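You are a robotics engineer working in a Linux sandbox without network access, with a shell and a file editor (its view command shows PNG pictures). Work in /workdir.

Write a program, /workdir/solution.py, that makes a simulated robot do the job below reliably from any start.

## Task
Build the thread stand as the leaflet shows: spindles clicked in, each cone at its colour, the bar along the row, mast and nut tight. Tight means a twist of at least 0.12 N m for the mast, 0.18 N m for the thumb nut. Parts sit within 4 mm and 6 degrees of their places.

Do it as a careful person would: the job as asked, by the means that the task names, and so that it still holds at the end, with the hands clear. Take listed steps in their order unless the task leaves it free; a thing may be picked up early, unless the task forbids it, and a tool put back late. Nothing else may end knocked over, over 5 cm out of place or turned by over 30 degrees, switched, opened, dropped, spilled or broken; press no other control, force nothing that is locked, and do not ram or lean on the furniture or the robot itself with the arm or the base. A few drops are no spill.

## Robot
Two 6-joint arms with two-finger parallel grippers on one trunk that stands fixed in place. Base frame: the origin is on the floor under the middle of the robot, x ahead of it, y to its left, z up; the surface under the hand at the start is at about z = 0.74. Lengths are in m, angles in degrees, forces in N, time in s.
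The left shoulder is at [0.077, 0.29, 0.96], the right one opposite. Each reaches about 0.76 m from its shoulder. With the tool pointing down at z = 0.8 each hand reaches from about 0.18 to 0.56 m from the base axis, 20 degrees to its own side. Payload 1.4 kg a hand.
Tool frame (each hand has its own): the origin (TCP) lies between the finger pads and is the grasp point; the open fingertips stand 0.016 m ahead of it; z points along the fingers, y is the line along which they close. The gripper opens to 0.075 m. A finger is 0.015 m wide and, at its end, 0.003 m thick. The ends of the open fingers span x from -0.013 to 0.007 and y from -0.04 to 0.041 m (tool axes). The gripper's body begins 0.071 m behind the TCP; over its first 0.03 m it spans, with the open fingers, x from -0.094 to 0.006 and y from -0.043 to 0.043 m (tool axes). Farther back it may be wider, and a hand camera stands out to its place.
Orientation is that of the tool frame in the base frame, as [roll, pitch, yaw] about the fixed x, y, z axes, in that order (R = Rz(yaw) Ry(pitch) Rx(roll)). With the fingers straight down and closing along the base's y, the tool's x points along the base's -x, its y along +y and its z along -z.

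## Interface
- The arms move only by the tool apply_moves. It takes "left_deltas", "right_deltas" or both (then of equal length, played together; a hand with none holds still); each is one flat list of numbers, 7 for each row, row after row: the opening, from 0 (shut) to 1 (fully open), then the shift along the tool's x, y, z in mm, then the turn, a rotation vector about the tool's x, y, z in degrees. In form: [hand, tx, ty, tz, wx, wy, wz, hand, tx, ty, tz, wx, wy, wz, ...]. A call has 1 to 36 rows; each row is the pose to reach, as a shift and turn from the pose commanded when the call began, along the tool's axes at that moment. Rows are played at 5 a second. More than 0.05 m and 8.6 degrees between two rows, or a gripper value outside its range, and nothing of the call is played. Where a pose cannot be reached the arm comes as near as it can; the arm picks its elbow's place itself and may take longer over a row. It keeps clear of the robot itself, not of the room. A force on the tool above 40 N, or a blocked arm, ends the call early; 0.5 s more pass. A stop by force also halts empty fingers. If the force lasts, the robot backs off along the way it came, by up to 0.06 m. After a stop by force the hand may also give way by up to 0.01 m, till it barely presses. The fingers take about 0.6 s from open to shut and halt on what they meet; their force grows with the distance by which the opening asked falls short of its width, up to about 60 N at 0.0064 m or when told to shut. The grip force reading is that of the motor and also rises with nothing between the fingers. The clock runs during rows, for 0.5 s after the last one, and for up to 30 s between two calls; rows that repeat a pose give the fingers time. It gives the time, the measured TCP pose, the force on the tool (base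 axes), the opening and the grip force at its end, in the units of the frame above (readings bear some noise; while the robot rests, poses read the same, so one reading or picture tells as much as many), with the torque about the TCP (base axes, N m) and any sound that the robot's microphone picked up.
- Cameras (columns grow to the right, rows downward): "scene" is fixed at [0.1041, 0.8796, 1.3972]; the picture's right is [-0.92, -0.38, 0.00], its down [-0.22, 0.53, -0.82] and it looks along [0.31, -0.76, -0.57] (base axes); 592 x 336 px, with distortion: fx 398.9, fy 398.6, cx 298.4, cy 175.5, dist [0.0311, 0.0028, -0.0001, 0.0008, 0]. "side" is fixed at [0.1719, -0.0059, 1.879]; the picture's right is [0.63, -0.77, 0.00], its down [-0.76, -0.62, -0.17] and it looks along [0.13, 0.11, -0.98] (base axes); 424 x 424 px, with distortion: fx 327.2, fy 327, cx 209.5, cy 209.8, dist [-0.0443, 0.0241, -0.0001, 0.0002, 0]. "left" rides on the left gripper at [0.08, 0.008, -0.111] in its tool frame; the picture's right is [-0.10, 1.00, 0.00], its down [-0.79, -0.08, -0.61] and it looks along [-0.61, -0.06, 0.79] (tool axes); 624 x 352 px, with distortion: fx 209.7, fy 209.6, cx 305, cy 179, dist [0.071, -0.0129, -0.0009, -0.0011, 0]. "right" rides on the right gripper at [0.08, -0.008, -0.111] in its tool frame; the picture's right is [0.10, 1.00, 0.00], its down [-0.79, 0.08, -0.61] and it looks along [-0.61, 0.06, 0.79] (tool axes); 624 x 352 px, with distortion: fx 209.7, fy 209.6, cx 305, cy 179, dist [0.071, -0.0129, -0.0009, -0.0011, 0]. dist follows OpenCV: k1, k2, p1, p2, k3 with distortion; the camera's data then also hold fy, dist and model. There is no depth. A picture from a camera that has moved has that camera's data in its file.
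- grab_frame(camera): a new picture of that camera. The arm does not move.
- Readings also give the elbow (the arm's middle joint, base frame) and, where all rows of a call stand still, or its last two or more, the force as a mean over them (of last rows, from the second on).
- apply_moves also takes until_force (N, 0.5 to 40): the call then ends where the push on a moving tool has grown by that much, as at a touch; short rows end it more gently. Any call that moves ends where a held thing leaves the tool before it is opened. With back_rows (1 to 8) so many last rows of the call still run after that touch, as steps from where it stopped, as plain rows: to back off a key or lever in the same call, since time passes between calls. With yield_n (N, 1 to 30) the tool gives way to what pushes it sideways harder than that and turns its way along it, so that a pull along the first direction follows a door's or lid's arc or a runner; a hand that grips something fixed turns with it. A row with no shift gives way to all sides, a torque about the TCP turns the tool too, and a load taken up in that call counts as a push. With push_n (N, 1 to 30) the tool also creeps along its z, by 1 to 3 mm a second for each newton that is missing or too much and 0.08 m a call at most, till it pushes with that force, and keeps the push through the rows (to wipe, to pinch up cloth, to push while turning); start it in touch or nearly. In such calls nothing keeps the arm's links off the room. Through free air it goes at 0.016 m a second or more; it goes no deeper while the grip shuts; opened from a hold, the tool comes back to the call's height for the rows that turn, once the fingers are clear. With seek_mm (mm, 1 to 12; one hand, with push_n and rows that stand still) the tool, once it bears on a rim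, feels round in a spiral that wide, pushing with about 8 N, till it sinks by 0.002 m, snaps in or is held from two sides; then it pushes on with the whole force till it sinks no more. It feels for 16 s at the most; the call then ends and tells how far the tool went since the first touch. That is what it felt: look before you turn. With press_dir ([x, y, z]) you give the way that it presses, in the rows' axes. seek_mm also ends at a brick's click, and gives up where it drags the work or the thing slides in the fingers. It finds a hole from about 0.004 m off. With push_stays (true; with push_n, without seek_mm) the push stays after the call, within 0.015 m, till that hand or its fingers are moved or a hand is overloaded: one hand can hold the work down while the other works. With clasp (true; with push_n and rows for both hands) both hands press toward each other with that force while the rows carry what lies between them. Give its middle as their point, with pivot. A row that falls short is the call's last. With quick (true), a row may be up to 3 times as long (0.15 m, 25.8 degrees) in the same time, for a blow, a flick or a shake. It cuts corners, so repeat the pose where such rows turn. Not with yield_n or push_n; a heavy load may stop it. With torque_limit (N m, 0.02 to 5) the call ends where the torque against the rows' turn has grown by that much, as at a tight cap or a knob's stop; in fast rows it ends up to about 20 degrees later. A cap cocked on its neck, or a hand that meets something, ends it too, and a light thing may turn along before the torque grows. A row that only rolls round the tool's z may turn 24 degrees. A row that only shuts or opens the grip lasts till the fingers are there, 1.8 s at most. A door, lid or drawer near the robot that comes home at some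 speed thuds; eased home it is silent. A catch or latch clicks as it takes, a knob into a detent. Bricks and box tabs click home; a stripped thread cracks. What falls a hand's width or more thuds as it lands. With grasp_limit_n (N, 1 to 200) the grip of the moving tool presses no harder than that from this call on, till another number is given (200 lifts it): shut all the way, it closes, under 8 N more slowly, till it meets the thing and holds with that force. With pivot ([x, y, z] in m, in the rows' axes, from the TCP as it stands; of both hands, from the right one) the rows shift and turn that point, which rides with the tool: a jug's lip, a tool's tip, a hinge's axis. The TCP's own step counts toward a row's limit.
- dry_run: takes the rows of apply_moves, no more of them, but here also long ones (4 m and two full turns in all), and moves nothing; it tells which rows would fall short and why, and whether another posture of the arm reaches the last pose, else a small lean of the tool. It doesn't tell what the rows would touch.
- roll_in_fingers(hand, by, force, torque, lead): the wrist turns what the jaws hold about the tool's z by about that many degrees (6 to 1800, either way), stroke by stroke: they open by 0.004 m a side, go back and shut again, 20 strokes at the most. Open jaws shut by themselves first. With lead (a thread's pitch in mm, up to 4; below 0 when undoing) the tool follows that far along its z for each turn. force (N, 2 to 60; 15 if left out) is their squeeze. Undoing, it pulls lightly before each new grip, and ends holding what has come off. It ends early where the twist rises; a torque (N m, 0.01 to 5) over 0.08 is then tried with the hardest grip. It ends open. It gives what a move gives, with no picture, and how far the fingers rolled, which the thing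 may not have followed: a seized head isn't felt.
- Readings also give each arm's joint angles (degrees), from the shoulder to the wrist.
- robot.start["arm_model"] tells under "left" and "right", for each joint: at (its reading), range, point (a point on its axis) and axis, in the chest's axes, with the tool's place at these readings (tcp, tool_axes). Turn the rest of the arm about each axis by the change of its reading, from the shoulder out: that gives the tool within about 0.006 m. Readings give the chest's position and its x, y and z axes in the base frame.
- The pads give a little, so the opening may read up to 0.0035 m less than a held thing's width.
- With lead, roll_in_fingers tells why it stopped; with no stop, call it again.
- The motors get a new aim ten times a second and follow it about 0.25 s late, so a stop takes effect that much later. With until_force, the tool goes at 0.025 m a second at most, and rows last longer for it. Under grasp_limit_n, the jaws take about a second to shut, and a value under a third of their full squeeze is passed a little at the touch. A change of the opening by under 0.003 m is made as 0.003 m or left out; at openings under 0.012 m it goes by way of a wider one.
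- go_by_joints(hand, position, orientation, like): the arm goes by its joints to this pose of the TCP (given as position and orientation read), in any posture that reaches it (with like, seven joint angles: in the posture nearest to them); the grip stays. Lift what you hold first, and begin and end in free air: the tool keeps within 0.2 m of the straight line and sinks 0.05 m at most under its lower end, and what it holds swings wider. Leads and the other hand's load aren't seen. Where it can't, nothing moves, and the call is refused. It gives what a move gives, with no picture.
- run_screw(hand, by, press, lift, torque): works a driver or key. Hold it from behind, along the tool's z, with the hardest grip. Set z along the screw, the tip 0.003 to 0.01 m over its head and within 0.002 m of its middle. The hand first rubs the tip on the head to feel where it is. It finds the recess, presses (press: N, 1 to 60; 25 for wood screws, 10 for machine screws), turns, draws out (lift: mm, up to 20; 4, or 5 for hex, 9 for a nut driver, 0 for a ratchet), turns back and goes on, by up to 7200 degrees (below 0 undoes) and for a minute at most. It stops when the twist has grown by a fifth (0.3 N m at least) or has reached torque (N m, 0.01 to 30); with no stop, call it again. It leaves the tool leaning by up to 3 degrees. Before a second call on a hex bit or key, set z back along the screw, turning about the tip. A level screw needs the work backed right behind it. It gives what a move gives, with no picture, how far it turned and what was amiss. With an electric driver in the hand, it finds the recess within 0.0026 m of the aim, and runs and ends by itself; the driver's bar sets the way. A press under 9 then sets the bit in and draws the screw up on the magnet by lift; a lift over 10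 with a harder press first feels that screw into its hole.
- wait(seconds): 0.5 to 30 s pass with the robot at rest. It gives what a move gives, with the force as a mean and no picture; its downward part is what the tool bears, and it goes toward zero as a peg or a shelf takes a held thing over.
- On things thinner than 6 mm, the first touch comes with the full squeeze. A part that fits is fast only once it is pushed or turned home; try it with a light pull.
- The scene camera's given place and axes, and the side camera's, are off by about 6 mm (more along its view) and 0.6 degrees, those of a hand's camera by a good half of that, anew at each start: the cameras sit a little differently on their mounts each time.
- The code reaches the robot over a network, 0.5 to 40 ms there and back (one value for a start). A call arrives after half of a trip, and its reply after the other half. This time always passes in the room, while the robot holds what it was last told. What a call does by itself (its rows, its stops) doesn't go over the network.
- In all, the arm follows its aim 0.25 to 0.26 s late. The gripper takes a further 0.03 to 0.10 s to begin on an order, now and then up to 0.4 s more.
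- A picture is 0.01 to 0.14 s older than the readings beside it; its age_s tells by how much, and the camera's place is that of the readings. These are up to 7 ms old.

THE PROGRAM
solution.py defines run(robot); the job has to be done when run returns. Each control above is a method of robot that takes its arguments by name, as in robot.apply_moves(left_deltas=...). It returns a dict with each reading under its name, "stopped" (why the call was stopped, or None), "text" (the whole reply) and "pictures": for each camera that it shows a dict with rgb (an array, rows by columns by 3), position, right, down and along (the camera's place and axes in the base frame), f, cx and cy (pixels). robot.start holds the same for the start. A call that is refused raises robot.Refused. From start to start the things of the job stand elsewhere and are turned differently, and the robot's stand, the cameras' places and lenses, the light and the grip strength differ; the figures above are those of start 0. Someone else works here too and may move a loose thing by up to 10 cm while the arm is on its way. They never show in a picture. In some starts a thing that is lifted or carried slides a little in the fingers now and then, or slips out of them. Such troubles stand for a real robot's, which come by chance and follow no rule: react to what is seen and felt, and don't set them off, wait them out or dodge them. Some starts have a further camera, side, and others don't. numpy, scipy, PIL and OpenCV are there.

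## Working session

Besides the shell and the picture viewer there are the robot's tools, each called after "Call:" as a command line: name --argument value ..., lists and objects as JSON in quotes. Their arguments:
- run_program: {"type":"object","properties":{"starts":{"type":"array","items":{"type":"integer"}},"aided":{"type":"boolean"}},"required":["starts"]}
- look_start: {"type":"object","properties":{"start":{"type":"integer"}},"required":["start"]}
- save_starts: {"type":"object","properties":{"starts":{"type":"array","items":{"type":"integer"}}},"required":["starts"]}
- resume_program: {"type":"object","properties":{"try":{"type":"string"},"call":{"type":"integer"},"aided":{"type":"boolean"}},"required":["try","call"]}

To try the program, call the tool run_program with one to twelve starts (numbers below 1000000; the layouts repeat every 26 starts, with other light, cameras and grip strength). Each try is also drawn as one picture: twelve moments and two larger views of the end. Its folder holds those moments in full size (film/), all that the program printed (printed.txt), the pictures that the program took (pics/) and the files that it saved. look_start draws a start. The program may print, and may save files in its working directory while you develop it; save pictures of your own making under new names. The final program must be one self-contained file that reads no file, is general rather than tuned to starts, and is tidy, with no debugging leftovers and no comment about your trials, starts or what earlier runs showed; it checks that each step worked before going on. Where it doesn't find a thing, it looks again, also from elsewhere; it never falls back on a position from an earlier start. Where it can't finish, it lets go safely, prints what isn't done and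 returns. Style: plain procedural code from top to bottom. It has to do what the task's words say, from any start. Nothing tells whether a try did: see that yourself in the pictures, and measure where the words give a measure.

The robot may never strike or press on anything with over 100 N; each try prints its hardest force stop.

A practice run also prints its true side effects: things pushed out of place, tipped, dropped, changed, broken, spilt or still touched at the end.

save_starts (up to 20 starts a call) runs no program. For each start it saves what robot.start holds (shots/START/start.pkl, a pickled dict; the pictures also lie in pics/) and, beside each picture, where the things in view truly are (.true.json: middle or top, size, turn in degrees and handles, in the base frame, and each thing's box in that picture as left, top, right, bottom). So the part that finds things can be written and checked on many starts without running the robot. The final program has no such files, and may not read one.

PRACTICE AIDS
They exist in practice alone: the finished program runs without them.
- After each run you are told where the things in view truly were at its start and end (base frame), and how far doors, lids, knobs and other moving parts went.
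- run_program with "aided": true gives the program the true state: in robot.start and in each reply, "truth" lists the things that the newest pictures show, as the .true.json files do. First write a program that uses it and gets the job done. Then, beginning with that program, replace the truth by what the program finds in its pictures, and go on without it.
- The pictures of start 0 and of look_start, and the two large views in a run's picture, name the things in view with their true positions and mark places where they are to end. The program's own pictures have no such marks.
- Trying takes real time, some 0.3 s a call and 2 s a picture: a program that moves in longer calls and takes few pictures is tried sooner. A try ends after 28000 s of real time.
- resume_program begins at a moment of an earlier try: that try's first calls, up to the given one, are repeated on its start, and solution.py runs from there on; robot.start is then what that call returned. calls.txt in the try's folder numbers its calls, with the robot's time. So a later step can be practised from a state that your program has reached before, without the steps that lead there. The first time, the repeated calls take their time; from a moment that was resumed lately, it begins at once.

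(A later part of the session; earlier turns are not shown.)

Call:
run_program --starts '[0,1,2,3,4,5,6,7,8,9,10,12]'

```text
start 0: the program ran to its end; ended at 1322 s after 438 calls; force stops 0; side effects: ts spindle0 is still touched; picture: runs/050_start0/film.png
truly, at the start (base frame, m): thread stand base middle [0.384, 0.077, 0.755], turned -89.0 degrees; cone dish middle [0.319, -0.189, 0.747], turned -45.0 degrees; cone adapter middle [0.617, 0.405, 0.761], turned -10.0 degrees; yellow thread cone middle [0.514, 0.336, 0.796], turned -94.0 degrees; cone dish middle [0.327, -0.311, 0.747], turned 8.0 degrees; cone adapter middle [0.575, 0.149, 0.761], turned -63.0 degrees; orange thread cone middle [0.363, 0.384, 0.796], turned -158.0 degrees; cone dish middle [0.563, -0.374, 0.747], turned -29.0 degrees; cone adapter middle [0.506, 0.075, 0.761], turned -171.0 degrees; teal thread cone middle [0.464, 0.522, 0.796], turned 143.0 degrees; cone dish middle [0.461, -0.219, 0.747], turned 4.0 degrees; cone adapter middle [0.517, 0.245, 0.761], turned -70.0 degrees; purple thread cone middle [0.317, 0.474, 0.796], turned -9.0 degrees; thread guide bar middle [0.269, 0.115, 0.758], turned -87.0 degrees; spindle middle [0.565, -0.007, 0.799], turned -80.0 degrees; spindle middle [0.572, -0.051, 0.799], turned -80.0 degrees
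truly, at the end (base frame, m): thread stand base middle [0.384, 0.077, 0.755], turned -89.0 degrees; cone dish middle [0.319, -0.189, 0.747], turned -45.0 degrees; cone adapter middle [0.617, 0.405, 0.761], turned -10.0 degrees; yellow thread cone middle [0.514, 0.336, 0.796], turned -94.0 degrees; cone dish middle [0.327, -0.311, 0.747], turned 8.0 degrees; cone adapter middle [0.575, 0.149, 0.761], turned -63.0 degrees; orange thread cone middle [0.363, 0.384, 0.796], turned -158.0 degrees; cone dish middle [0.563, -0.374, 0.747], turned -29.0 degrees; cone adapter middle [0.5, 0.077, 0.761], turned -169.0 degrees; teal thread cone middle [0.464, 0.522, 0.796], turned 143.0 degrees; cone dish middle [0.461, -0.219, 0.747], turned 4.0 degrees; cone adapter middle [0.517, 0.245, 0.761], turned -70.0 degrees; purple thread cone middle [0.317, 0.474, 0.796], turned -9.0 degrees; thread guide bar middle [0.269, 0.115, 0.758], turned -87.0 degrees; spindle middle [0.246, -0.196, 0.814], turned -2.0 degrees; spindle middle [0.572, -0.051, 0.799], turned -80.0 degrees

start 1: the program ran to its end; ended at 2170 s after 756 calls; force stops 0; side effects: none; picture: runs/050_start1/film.png
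truly, at the start (base frame, m): thread stand base middle [0.42, 0.034, 0.755], turned -95.0 degrees; cone dish middle [0.612, -0.39, 0.747], turned -3.0 degrees; cone adapter middle [0.49, 0.332, 0.761], turned 42.0 degrees; yellow thread cone middle [0.413, 0.294, 0.796], turned -100.0 degrees; cone dish middle [0.452, -0.289, 0.747], turned 85.0 degrees; cone adapter middle [0.559, 0.234, 0.761], turned 79.0 degrees; orange thread cone middle [0.3, 0.273, 0.796], turned -170.0 degrees; cone dish middle [0.292, -0.207, 0.747], turned -73.0 degrees; cone adapter middle [0.571, 0.159, 0.761], turned -15.0 degrees; teal thread cone middle [0.453, 0.437, 0.796], turned -162.0 degrees; cone dish middle [0.296, -0.322, 0.747], turned -163.0 degrees; cone adapter middle [0.537, -0.014, 0.761], turned -90.0 degrees; purple thread cone middle [0.317, 0.444, 0.796], turned -152.0 degrees; thread guide bar middle [0.294, 0.025, 0.758], turned -78.0 degrees; spindle middle [0.545, -0.088, 0.799], turned -88.0 degrees; spindle middle [0.547, -0.133, 0.799], turned -88.0 degrees
truly, at the end (base frame, m): thread stand base middle [0.42, 0.034, 0.755], turned -95.0 degrees; cone dish middle [0.612, -0.39, 0.747], turned -3.0 degrees; cone adapter middle [0.49, 0.332, 0.761], turned 42.0 degrees; yellow thread cone middle [0.413, 0.294, 0.796], turned -100.0 degrees; cone dish middle [0.412, -0.106, 0.781], turned 128.0 degrees; cone adapter middle [0.559, 0.234, 0.761], turned 79.0 degrees; orange thread cone middle [0.3, 0.273, 0.796], turned -170.0 degrees; cone dish middle [0.292, -0.207, 0.747], turned -73.0 degrees; cone adapter middle [0.571, 0.159, 0.761], turned -15.0 degrees; teal thread cone middle [0.453, 0.437, 0.796], turned -162.0 degrees; cone dish middle [0.296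, -0.322, 0.747], turned -163.0 degrees; cone adapter middle [0.412, -0.106, 0.809], turned -108.0 degrees; purple thread cone middle [0.411, -0.106, 0.833], turned 141.0 degrees; thread guide bar middle [0.294, 0.025, 0.758], turned -78.0 degrees; spindle middle [0.545, -0.088, 0.799], turned -88.0 degrees; spindle middle [0.547, -0.133, 0.799], turned -88.0 degrees

start 2: the program ran to its end; ended at 2490 s after 884 calls; force stops 0; side effects: none; picture: runs/050_start2/film.png
truly, at the start (base frame, m): thread stand base middle [0.413, 0.072, 0.755], turned -90.0 degrees; cone dish middle [0.711, -0.237, 0.747], turned 98.0 degrees; cone adapter middle [0.521, 0.217, 0.761], turned -155.0 degrees; yellow thread cone middle [0.269, 0.219, 0.796], turned -99.0 degrees; cone dish middle [0.304, -0.27, 0.747], turned -174.0 degrees; cone adapter middle [0.578, 0.339, 0.761], turned 180.0 degrees; orange thread cone middle [0.395, 0.371, 0.796], turned -19.0 degrees; cone dish middle [0.395, -0.182, 0.747], turned -173.0 degrees; cone adapter middle [0.54, 0.136, 0.761], turned 98.0 degrees; teal thread cone middle [0.533, 0.526, 0.796], turned 35.0 degrees; cone dish middle [0.536, -0.361, 0.747], turned 123.0 degrees; cone adapter middle [0.612, -0.254, 0.761], turned -175.0 degrees; purple thread cone middle [0.387, 0.562, 0.796], turned -146.0 degrees; thread guide bar middle [0.268, -0.011, 0.758], turned -91.0 degrees; spindle middle [0.525, 0.035, 0.799], turned -80.0 degrees; spindle middle [0.533, -0.01, 0.799], turned -80.0 degrees
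truly, at the end (base frame, m): thread stand base middle [0.413, 0.072, 0.755], turned -90.0 degrees; cone dish middle [0.711, -0.237, 0.747], turned 98.0 degrees; cone adapter middle [0.418, 0.016, 0.809], turned -74.0 degrees; yellow thread cone middle [0.269, 0.219, 0.796], turned -99.0 degrees; cone dish middle [0.304, -0.27, 0.747], turned -174.0 degrees; cone adapter middle [0.578, 0.339, 0.761], turned 180.0 degrees; orange thread cone middle [0.395, 0.371, 0.796], turned -19.0 degrees; cone dish middle [0.421, -0.13, 0.756], turned -168.0 degrees; cone adapter middle [0.54, 0.136, 0.761], turned 98.0 degrees; teal thread cone middle [0.419, 0.017, 0.833], turned -28.0 degrees; cone dish middle [0.418, 0.015, 0.781], turned 173.0 degrees; cone adapter middle [0.612, -0.254, 0.761], turned -175.0 degrees; purple thread cone middle [0.387, 0.562, 0.796], turned -146.0 degrees; thread guide bar middle [0.268, -0.011, 0.758], turned -91.0 degrees; spindle middle [0.534, -0.01, 0.799], turned -80.0 degrees; spindle middle [0.541, -0.054, 0.799], turned -80.0 degrees

start 3: the program ran to its end; ended at 2049 s after 721 calls; force stops 0; side effects: ts holder3 is still touched; picture: runs/050_start3/film.png
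truly, at the start (base frame, m): thread stand base middle [0.354, 0.019, 0.755], turned -89.0 degrees; cone dish middle [0.225, -0.225, 0.747], turned -151.0 degrees; cone adapter middle [0.481, 0.11, 0.761], turned -133.0 degrees; yellow thread cone middle [0.328, 0.272, 0.796], turned -94.0 degrees; cone dish middle [0.295, -0.4, 0.747], turned -11.0 degrees; cone adapter middle [0.567, 0.169, 0.761], turned -53.0 degrees; orange thread cone middle [0.357, 0.362, 0.796], turned 129.0 degrees; cone dish middle [0.345, -0.289, 0.747], turned 31.0 degrees; cone adapter middle [0.502, 0.181, 0.761], turned -134.0 degrees; teal thread cone middle [0.424, 0.469, 0.796], turned 14.0 degrees; cone dish middle [0.488, -0.311, 0.747], turned 9.0 degrees; cone adapter middle [0.585, 0.261, 0.761], turned -145.0 degrees; purple thread cone middle [0.22, 0.392, 0.796], turned 20.0 degrees; thread guide bar middle [0.246, 0.036, 0.758], turned -94.0 degrees; spindle middle [0.507, 0.014, 0.799], turned -95.0 degrees; spindle middle [0.503, -0.031, 0.799], turned -95.0 degrees
truly, at the end (base frame, m): thread stand base middle [0.354, 0.019, 0.755], turned -89.0 degrees; cone dish middle [0.225, -0.225, 0.747], turned -151.0 degrees; cone adapter middle [0.481, 0.11, 0.761], turned -133.0 degrees; yellow thread cone middle [0.328, 0.272, 0.796], turned -94.0 degrees; cone dish middle [0.295, -0.4, 0.747], turned -11.0 degrees; cone adapter middle [0.58, 0.165, 0.761], turned -54.0 degrees; orange thread cone middle [0.357, 0.362, 0.796], turned 129.0 degrees; cone dish middle [0.359, 0.075, 0.781], turned 93.0 degrees; cone adapter middle [0.491, 0.182, 0.761], turned -135.0 degrees; teal thread cone middle [0.424, 0.469, 0.796], turned 14.0 degrees; cone dish middle [0.424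, 0.016, 0.756], turned 51.0 degrees; cone adapter middle [0.358, 0.075, 0.871], turned 164.0 degrees; purple thread cone middle [0.22, 0.392, 0.796], turned 20.0 degrees; thread guide bar middle [0.246, 0.036, 0.758], turned -94.0 degrees; spindle middle [0.506, 0.014, 0.799], turned -95.0 degrees; spindle middle [0.503, -0.031, 0.799], turned -95.0 degrees

start 4: the program ran to its end; ended at 3167 s after 1225 calls; force stops 0; side effects: none; picture: runs/050_start4/film.png
truly, at the start (base frame, m): thread stand base middle [0.395, 0.112, 0.755], turned -86.0 degrees; cone dish middle [0.303, -0.152, 0.747], turned -14.0 degrees; cone adapter middle [0.563, 0.102, 0.761], turned 110.0 degrees; yellow thread cone middle [0.494, 0.411, 0.796], turned -76.0 degrees; cone dish middle [0.372, -0.299, 0.747], turned -166.0 degrees; cone adapter middle [0.519, 0.298, 0.761], turned 50.0 degrees; orange thread cone middle [0.253, 0.313, 0.796], turned 11.0 degrees; cone dish middle [0.421, -0.154, 0.747], turned -55.0 degrees; cone adapter middle [0.61, 0.036, 0.761], turned 142.0 degrees; teal thread cone middle [0.407, 0.55, 0.796], turned 178.0 degrees; cone dish middle [0.527, -0.32, 0.747], turned 174.0 degrees; cone adapter middle [0.625, 0.289, 0.761], turned 48.0 degrees; purple thread cone middle [0.27, 0.422, 0.796], turned -132.0 degrees; thread guide bar middle [0.257, 0.089, 0.758], turned -95.0 degrees; spindle middle [0.527, -0.039, 0.799], turned -72.0 degrees; spindle middle [0.541, -0.082, 0.799], turned -72.0 degrees
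truly, at the end (base frame, m): thread stand base middle [0.395, 0.112, 0.755], turned -86.0 degrees; cone dish middle [0.303, -0.152, 0.747], turned -14.0 degrees; cone adapter middle [0.403, 0.057, 0.809], turned 139.0 degrees; yellow thread cone middle [0.494, 0.411, 0.796], turned -76.0 degrees; cone dish middle [0.372, -0.299, 0.747], turned -166.0 degrees; cone adapter middle [0.519, 0.298, 0.761], turned 50.0 degrees; orange thread cone middle [0.253, 0.313, 0.796], turned 11.0 degrees; cone dish middle [0.403, 0.057, 0.781], turned 0.0 degrees; cone adapter middle [0.527, 0.009, 0.761], turned 125.0 degrees; teal thread cone middle [0.402, 0.057, 0.833], turned 158.0 degrees; cone dish middle [0.588, -0.272, 0.747], turned -166.0 degrees; cone adapter middle [0.625, 0.289, 0.761], turned 48.0 degrees; purple thread cone middle [0.27, 0.422, 0.796], turned -132.0 degrees; thread guide bar middle [0.399, 0.113, 0.974], turned -87.0 degrees; spindle middle [0.54, -0.082, 0.799], turned -73.0 degrees; spindle middle [0.553, -0.125, 0.799], turned -73.0 degrees

start 5: the program ran to its end; ended at 2245 s after 1045 calls; force stops 0; side effects: ts nut is still touched; picture: runs/050_start5/film.png
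truly, at the start (base frame, m): thread stand base middle [0.413, 0.025, 0.755], turned -90.0 degrees; cone dish middle [0.343, -0.268, 0.747], turned -109.0 degrees; cone adapter middle [0.611, 0.17, 0.761], turned -145.0 degrees; yellow thread cone middle [0.514, 0.263, 0.796], turned -43.0 degrees; cone dish middle [0.441, -0.216, 0.747], turned -175.0 degrees; cone adapter middle [0.316, 0.485, 0.761], turned 89.0 degrees; orange thread cone middle [0.304, 0.244, 0.796], turned -133.0 degrees; cone dish middle [0.48, -0.459, 0.747], turned -80.0 degrees; cone adapter middle [0.594, 0.057, 0.761], turned -130.0 degrees; teal thread cone middle [0.523, 0.412, 0.796], turned -3.0 degrees; cone dish middle [0.273, -0.413, 0.747], turned 61.0 degrees; cone adapter middle [0.548, 0.176, 0.761], turned -176.0 degrees; purple thread cone middle [0.314, 0.355, 0.796], turned 109.0 degrees; thread guide bar middle [0.277, 0.024, 0.758], turned -103.0 degrees; spindle middle [0.538, -0.102, 0.799], turned -79.0 degrees; spindle middle [0.546, -0.146, 0.799], turned -79.0 degrees
truly, at the end (base frame, m): thread stand base middle [0.413, 0.025, 0.755], turned -90.0 degrees; cone dish middle [0.299, -0.286, 0.747], turned -147.0 degrees; cone adapter middle [0.611, 0.17, 0.761], turned -145.0 degrees; yellow thread cone middle [0.514, 0.263, 0.796], turned -43.0 degrees; cone dish middle [0.395, -0.299, 0.747], turned 156.0 degrees; cone adapter middle [0.316, 0.485, 0.761], turned 89.0 degrees; orange thread cone middle [0.304, 0.244, 0.796], turned -133.0 degrees; cone dish middle [0.48, -0.459, 0.747], turned -80.0 degrees; cone adapter middle [0.594, 0.057, 0.761], turned -130.0 degrees; teal thread cone middle [0.523, 0.412, 0.796], turned -3.0 degrees; cone dish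 middle [0.273, -0.413, 0.747], turned 61.0 degrees; cone adapter middle [0.548, 0.176, 0.761], turned -176.0 degrees; purple thread cone middle [0.314, 0.355, 0.796], turned 109.0 degrees; thread guide bar middle [0.419, 0.026, 0.974], turned -91.0 degrees; spindle middle [0.343, -0.159, 0.746], turned -8.0 degrees; spindle middle [0.546, -0.146, 0.799], turned -79.0 degrees

start 6: the program ran to its end; ended at 2863 s after 878 calls; force stops 0; side effects: none; picture: runs/050_start6/film.png
truly, at the start (base frame, m): thread stand base middle [0.411, 0.041, 0.755], turned -99.0 degrees; cone dish middle [0.286, -0.266, 0.747], turned 93.0 degrees; cone adapter middle [0.556, 0.237, 0.761], turned -69.0 degrees; yellow thread cone middle [0.348, 0.312, 0.796], turned -111.0 degrees; cone dish middle [0.294, -0.416, 0.747], turned 51.0 degrees; cone adapter middle [0.607, 0.127, 0.761], turned 132.0 degrees; orange thread cone middle [0.25, 0.275, 0.796], turned 55.0 degrees; cone dish middle [0.404, -0.241, 0.747], turned 88.0 degrees; cone adapter middle [0.531, 0.097, 0.761], turned -158.0 degrees; teal thread cone middle [0.423, 0.398, 0.796], turned -177.0 degrees; cone dish middle [0.444, -0.427, 0.747], turned -170.0 degrees; cone adapter middle [0.569, 0.007, 0.761], turned 133.0 degrees; purple thread cone middle [0.41, 0.499, 0.796], turned -105.0 degrees; thread guide bar middle [0.285, 0.003, 0.758], turned -85.0 degrees; spindle middle [0.541, -0.074, 0.799], turned -83.0 degrees; spindle middle [0.546, -0.119, 0.799], turned -83.0 degrees
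truly, at the end (base frame, m): thread stand base middle [0.411, 0.041, 0.755], turned -99.0 degrees; cone dish middle [0.286, -0.266, 0.747], turned 93.0 degrees; cone adapter middle [0.338, 0.083, 0.755], turned 126.0 degrees; yellow thread cone middle [0.348, 0.312, 0.796], turned -111.0 degrees; cone dish middle [0.294, -0.416, 0.747], turned 51.0 degrees; cone adapter middle [0.607, 0.127, 0.761], turned 132.0 degrees; orange thread cone middle [0.25, 0.275, 0.796], turned 55.0 degrees; cone dish middle [0.427, -0.053, 0.769], turned 111.0 degrees; cone adapter middle [0.531, 0.097, 0.761], turned -158.0 degrees; teal thread cone middle [0.423, 0.398, 0.796], turned -177.0 degrees; cone dish middle [0.407, -0.015, 0.783], turned -112.0 degrees; cone adapter middle [0.569, 0.007, 0.761], turned 133.0 degrees; purple thread cone middle [0.41, 0.499, 0.796], turned -105.0 degrees; thread guide bar middle [0.285, 0.003, 0.758], turned -85.0 degrees; spindle middle [0.407, -0.015, 0.806], turned -121.0 degrees; spindle middle [0.546, -0.119, 0.799], turned -84.0 degrees

start 7: the program ran to its end; ended at 1306 s after 402 calls; force stops 0; side effects: none; picture: runs/050_start7/film.png
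truly, at the start (base frame, m): thread stand base middle [0.413, 0.075, 0.755], turned -90.0 degrees; cone dish middle [0.428, -0.172, 0.747], turned -85.0 degrees; cone adapter middle [0.612, 0.139, 0.761], turned -169.0 degrees; yellow thread cone middle [0.397, 0.307, 0.796], turned -88.0 degrees; cone dish middle [0.389, -0.387, 0.747], turned -27.0 degrees; cone adapter middle [0.54, 0.093, 0.761], turned -96.0 degrees; orange thread cone middle [0.299, 0.302, 0.796], turned -9.0 degrees; cone dish middle [0.282, -0.147, 0.747], turned 10.0 degrees; cone adapter middle [0.591, 0.265, 0.761], turned 88.0 degrees; teal thread cone middle [0.439, 0.437, 0.796], turned -170.0 degrees; cone dish middle [0.377, -0.273, 0.747], turned -61.0 degrees; cone adapter middle [0.519, 0.175, 0.761], turned -114.0 degrees; purple thread cone middle [0.293, 0.453, 0.796], turned 48.0 degrees; thread guide bar middle [0.315, 0.084, 0.758], turned -86.0 degrees; spindle middle [0.554, 0.011, 0.799], turned -95.0 degrees; spindle middle [0.551, -0.034, 0.799], turned -95.0 degrees
truly, at the end (base frame, m): thread stand base middle [0.413, 0.075, 0.755], turned -90.0 degrees; cone dish middle [0.428, -0.172, 0.747], turned -85.0 degrees; cone adapter middle [0.612, 0.139, 0.761], turned -169.0 degrees; yellow thread cone middle [0.397, 0.307, 0.796], turned -88.0 degrees; cone dish middle [0.389, -0.387, 0.747], turned -27.0 degrees; cone adapter middle [0.529, 0.122, 0.761], turned -99.0 degrees; orange thread cone middle [0.299, 0.302, 0.796], turned -9.0 degrees; cone dish middle [0.282, -0.147, 0.747], turned 10.0 degrees; cone adapter middle [0.591, 0.265, 0.761], turned 88.0 degrees; teal thread cone middle [0.439, 0.437, 0.796], turned -170.0 degrees; cone dish middle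 [0.377, -0.273, 0.747], turned -61.0 degrees; cone adapter middle [0.519, 0.175, 0.761], turned -114.0 degrees; purple thread cone middle [0.293, 0.453, 0.796], turned 48.0 degrees; thread guide bar middle [0.315, 0.084, 0.758], turned -86.0 degrees; spindle middle [0.581, 0.121, 0.746], turned 160.0 degrees; spindle middle [0.55, -0.034, 0.799], turned -95.0 degrees

start 8: the program ran to its end; ended at 1707 s after 553 calls; force stops 0; side effects: ts spindle3 is still touched; picture: runs/050_start8/film.png
truly, at the start (base frame, m): thread stand base middle [0.354, -0.039, 0.755], turned -95.0 degrees; cone dish middle [0.231, -0.25, 0.747], turned 9.0 degrees; cone adapter middle [0.486, 0.102, 0.761], turned -32.0 degrees; yellow thread cone middle [0.368, 0.233, 0.796], turned 61.0 degrees; cone dish middle [0.274, -0.443, 0.747], turned 176.0 degrees; cone adapter middle [0.282, 0.236, 0.761], turned 16.0 degrees; orange thread cone middle [0.194, 0.223, 0.796], turned 41.0 degrees; cone dish middle [0.431, -0.499, 0.747], turned 78.0 degrees; cone adapter middle [0.578, 0.14, 0.761], turned -154.0 degrees; teal thread cone middle [0.469, 0.42, 0.796], turned 129.0 degrees; cone dish middle [0.448, -0.355, 0.747], turned -173.0 degrees; cone adapter middle [0.353, 0.31, 0.761], turned 8.0 degrees; purple thread cone middle [0.219, 0.381, 0.796], turned -11.0 degrees; thread guide bar middle [0.219, -0.017, 0.758], turned -99.0 degrees; spindle middle [0.503, -0.095, 0.799], turned -100.0 degrees; spindle middle [0.495, -0.139, 0.799], turned -100.0 degrees
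truly, at the end (base frame, m): thread stand base middle [0.354, -0.039, 0.755], turned -95.0 degrees; cone dish middle [0.231, -0.25, 0.747], turned 9.0 degrees; cone adapter middle [0.486, 0.102, 0.761], turned -32.0 degrees; yellow thread cone middle [0.368, 0.233, 0.796], turned 61.0 degrees; cone dish middle [0.274, -0.443, 0.747], turned 176.0 degrees; cone adapter middle [0.282, 0.236, 0.761], turned 16.0 degrees; orange thread cone middle [0.194, 0.223, 0.796], turned 41.0 degrees; cone dish middle [0.431, -0.499, 0.747], turned 78.0 degrees; cone adapter middle [0.578, 0.14, 0.761], turned -154.0 degrees; teal thread cone middle [0.469, 0.42, 0.796], turned 129.0 degrees; cone dish middle [0.448, -0.355, 0.747], turned -173.0 degrees; cone adapter middle [0.353, 0.31, 0.761], turned 8.0 degrees; purple thread cone middle [0.219, 0.381, 0.796], turned -11.0 degrees; thread guide bar middle [0.219, -0.017, 0.758], turned -99.0 degrees; spindle middle [0.503, -0.095, 0.799], turned -100.0 degrees; spindle middle [0.494, -0.139, 0.799], turned -102.0 degrees

start 9: the program ran to its end; ended at 2683 s after 1050 calls; force stops 0; side effects: ts nut is still touched; picture: runs/050_start9/film.png
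truly, at the start (base frame, m): thread stand base middle [0.4, 0.043, 0.755], turned -91.0 degrees; cone dish middle [0.277, -0.171, 0.747], turned 169.0 degrees; cone adapter middle [0.581, 0.355, 0.761], turned 12.0 degrees; yellow thread cone middle [0.408, 0.353, 0.796], turned -75.0 degrees; cone dish middle [0.42, -0.231, 0.747], turned -108.0 degrees; cone adapter middle [0.556, 0.186, 0.761], turned 148.0 degrees; orange thread cone middle [0.291, 0.284, 0.796], turned 165.0 degrees; cone dish middle [0.307, -0.363, 0.747], turned -84.0 degrees; cone adapter middle [0.5, 0.119, 0.761], turned -33.0 degrees; teal thread cone middle [0.468, 0.495, 0.796], turned -43.0 degrees; cone dish middle [0.411, -0.383, 0.747], turned -125.0 degrees; cone adapter middle [0.57, 0.057, 0.761], turned -124.0 degrees; purple thread cone middle [0.369, 0.496, 0.796], turned 156.0 degrees; thread guide bar middle [0.302, 0.073, 0.758], turned -94.0 degrees; spindle middle [0.568, -0.013, 0.799], turned -91.0 degrees; spindle middle [0.567, -0.058, 0.799], turned -91.0 degrees
truly, at the end (base frame, m): thread stand base middle [0.4, 0.043, 0.755], turned -91.0 degrees; cone dish middle [0.277, -0.171, 0.747], turned 169.0 degrees; cone adapter middle [0.581, 0.355, 0.761], turned 12.0 degrees; yellow thread cone middle [0.408, 0.353, 0.796], turned -75.0 degrees; cone dish middle [0.42, -0.231, 0.747], turned -108.0 degrees; cone adapter middle [0.556, 0.186, 0.761], turned 148.0 degrees; orange thread cone middle [0.291, 0.284, 0.796], turned 165.0 degrees; cone dish middle [0.307, -0.363, 0.747], turned -84.0 degrees; cone adapter middle [0.517, -0.088, 0.755], turned 2.0 degrees; teal thread cone middle [0.468, 0.495, 0.796], turned -43.0 degrees; cone dish middle [0.404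, -0.012, 0.781], turned -23.0 degrees; cone adapter middle [0.57, 0.057, 0.761], turned -124.0 degrees; purple thread cone middle [0.369, 0.496, 0.796], turned 156.0 degrees; thread guide bar middle [0.404, 0.043, 0.974], turned -77.0 degrees; spindle middle [0.568, -0.014, 0.799], turned -92.0 degrees; spindle middle [0.567, -0.059, 0.799], turned -91.0 degrees

start 10: the program ran to its end; ended at 1573 s after 496 calls; force stops 0; side effects: none; picture: runs/050_start10/film.png
truly, at the start (base frame, m): thread stand base middle [0.403, -0.015, 0.755], turned -84.0 degrees; cone dish middle [0.317, -0.366, 0.747], turned -151.0 degrees; cone adapter middle [0.527, 0.062, 0.761], turned 154.0 degrees; yellow thread cone middle [0.432, 0.305, 0.796], turned -159.0 degrees; cone dish middle [0.433, -0.267, 0.747], turned -137.0 degrees; cone adapter middle [0.344, 0.222, 0.761], turned -45.0 degrees; orange thread cone middle [0.268, 0.219, 0.796], turned -176.0 degrees; cone dish middle [0.314, -0.484, 0.747], turned -99.0 degrees; cone adapter middle [0.505, -0.032, 0.761], turned 84.0 degrees; teal thread cone middle [0.527, 0.405, 0.796], turned -145.0 degrees; cone dish middle [0.511, -0.467, 0.747], turned 90.0 degrees; cone adapter middle [0.232, -0.121, 0.761], turned -173.0 degrees; purple thread cone middle [0.32, 0.433, 0.796], turned -4.0 degrees; thread guide bar middle [0.29, -0.03, 0.758], turned -90.0 degrees; spindle middle [0.541, -0.133, 0.799], turned -72.0 degrees; spindle middle [0.554, -0.176, 0.799], turned -72.0 degrees
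truly, at the end (base frame, m): thread stand base middle [0.403, -0.015, 0.755], turned -84.0 degrees; cone dish middle [0.317, -0.366, 0.747], turned -151.0 degrees; cone adapter middle [0.527, 0.062, 0.761], turned 154.0 degrees; yellow thread cone middle [0.432, 0.305, 0.796], turned -159.0 degrees; cone dish middle [0.426, -0.261, 0.747], turned -138.0 degrees; cone adapter middle [0.344, 0.222, 0.761], turned -45.0 degrees; orange thread cone middle [0.268, 0.219, 0.796], turned -176.0 degrees; cone dish middle [0.314, -0.484, 0.747], turned -99.0 degrees; cone adapter middle [0.51, -0.032, 0.761], turned 81.0 degrees; teal thread cone middle [0.527, 0.405, 0.796], turned -145.0 degrees; cone dish middle [0.511, -0.467, 0.747], turned 90.0 degrees; cone adapter middle [0.232, -0.121, 0.761], turned -173.0 degrees; purple thread cone middle [0.32, 0.433, 0.796], turned -4.0 degrees; thread guide bar middle [0.29, -0.03, 0.758], turned -90.0 degrees; spindle middle [0.473, -0.039, 0.746], turned 165.0 degrees; spindle middle [0.553, -0.176, 0.799], turned -73.0 degrees

start 12: the program ran to its end; ended at 1898 s after 830 calls; force stops 0; side effects: none; picture: runs/050_start12/film.png
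truly, at the start (base frame, m): thread stand base middle [0.345, -0.034, 0.755], turned -89.0 degrees; cone dish middle [0.189, -0.278, 0.747], turned -27.0 degrees; cone adapter middle [0.452, 0.155, 0.761], turned -1.0 degrees; yellow thread cone middle [0.426, 0.233, 0.796], turned 171.0 degrees; cone dish middle [0.369, -0.462, 0.747], turned -168.0 degrees; cone adapter middle [0.54, 0.137, 0.761], turned 175.0 degrees; orange thread cone middle [0.244, 0.239, 0.796], turned -178.0 degrees; cone dish middle [0.261, -0.447, 0.747], turned -62.0 degrees; cone adapter middle [0.464, 0.096, 0.761], turned 138.0 degrees; teal thread cone middle [0.478, 0.354, 0.796], turned -56.0 degrees; cone dish middle [0.452, -0.37, 0.747], turned -83.0 degrees; cone adapter middle [0.453, -0.005, 0.761], turned 132.0 degrees; purple thread cone middle [0.333, 0.333, 0.796], turned -137.0 degrees; thread guide bar middle [0.209, -0.021, 0.758], turned -96.0 degrees; spindle middle [0.491, -0.11, 0.799], turned -86.0 degrees; spindle middle [0.494, -0.155, 0.799], turned -86.0 degrees
truly, at the end (base frame, m): thread stand base middle [0.346, -0.034, 0.755], turned -89.0 degrees; cone dish middle [0.189, -0.278, 0.747], turned -27.0 degrees; cone adapter middle [0.452, 0.155, 0.761], turned -1.0 degrees; yellow thread cone middle [0.426, 0.233, 0.796], turned 171.0 degrees; cone dish middle [0.369, -0.462, 0.747], turned -168.0 degrees; cone adapter middle [0.54, 0.137, 0.761], turned 175.0 degrees; orange thread cone middle [0.244, 0.239, 0.796], turned -178.0 degrees; cone dish middle [0.261, -0.447, 0.747], turned -62.0 degrees; cone adapter middle [0.464, 0.096, 0.761], turned 138.0 degrees; teal thread cone middle [0.478, 0.354, 0.796], turned -56.0 degrees; cone dish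 middle [0.452, -0.37, 0.747], turned -83.0 degrees; cone adapter middle [0.453, -0.005, 0.761], turned 132.0 degrees; purple thread cone middle [0.333, 0.333, 0.796], turned -136.0 degrees; thread guide bar middle [0.475, 0.299, 0.744], turned -44.0 degrees; spindle middle [0.491, -0.11, 0.799], turned -86.0 degrees; spindle middle [0.494, -0.154, 0.799], turned -86.0 degrees
```

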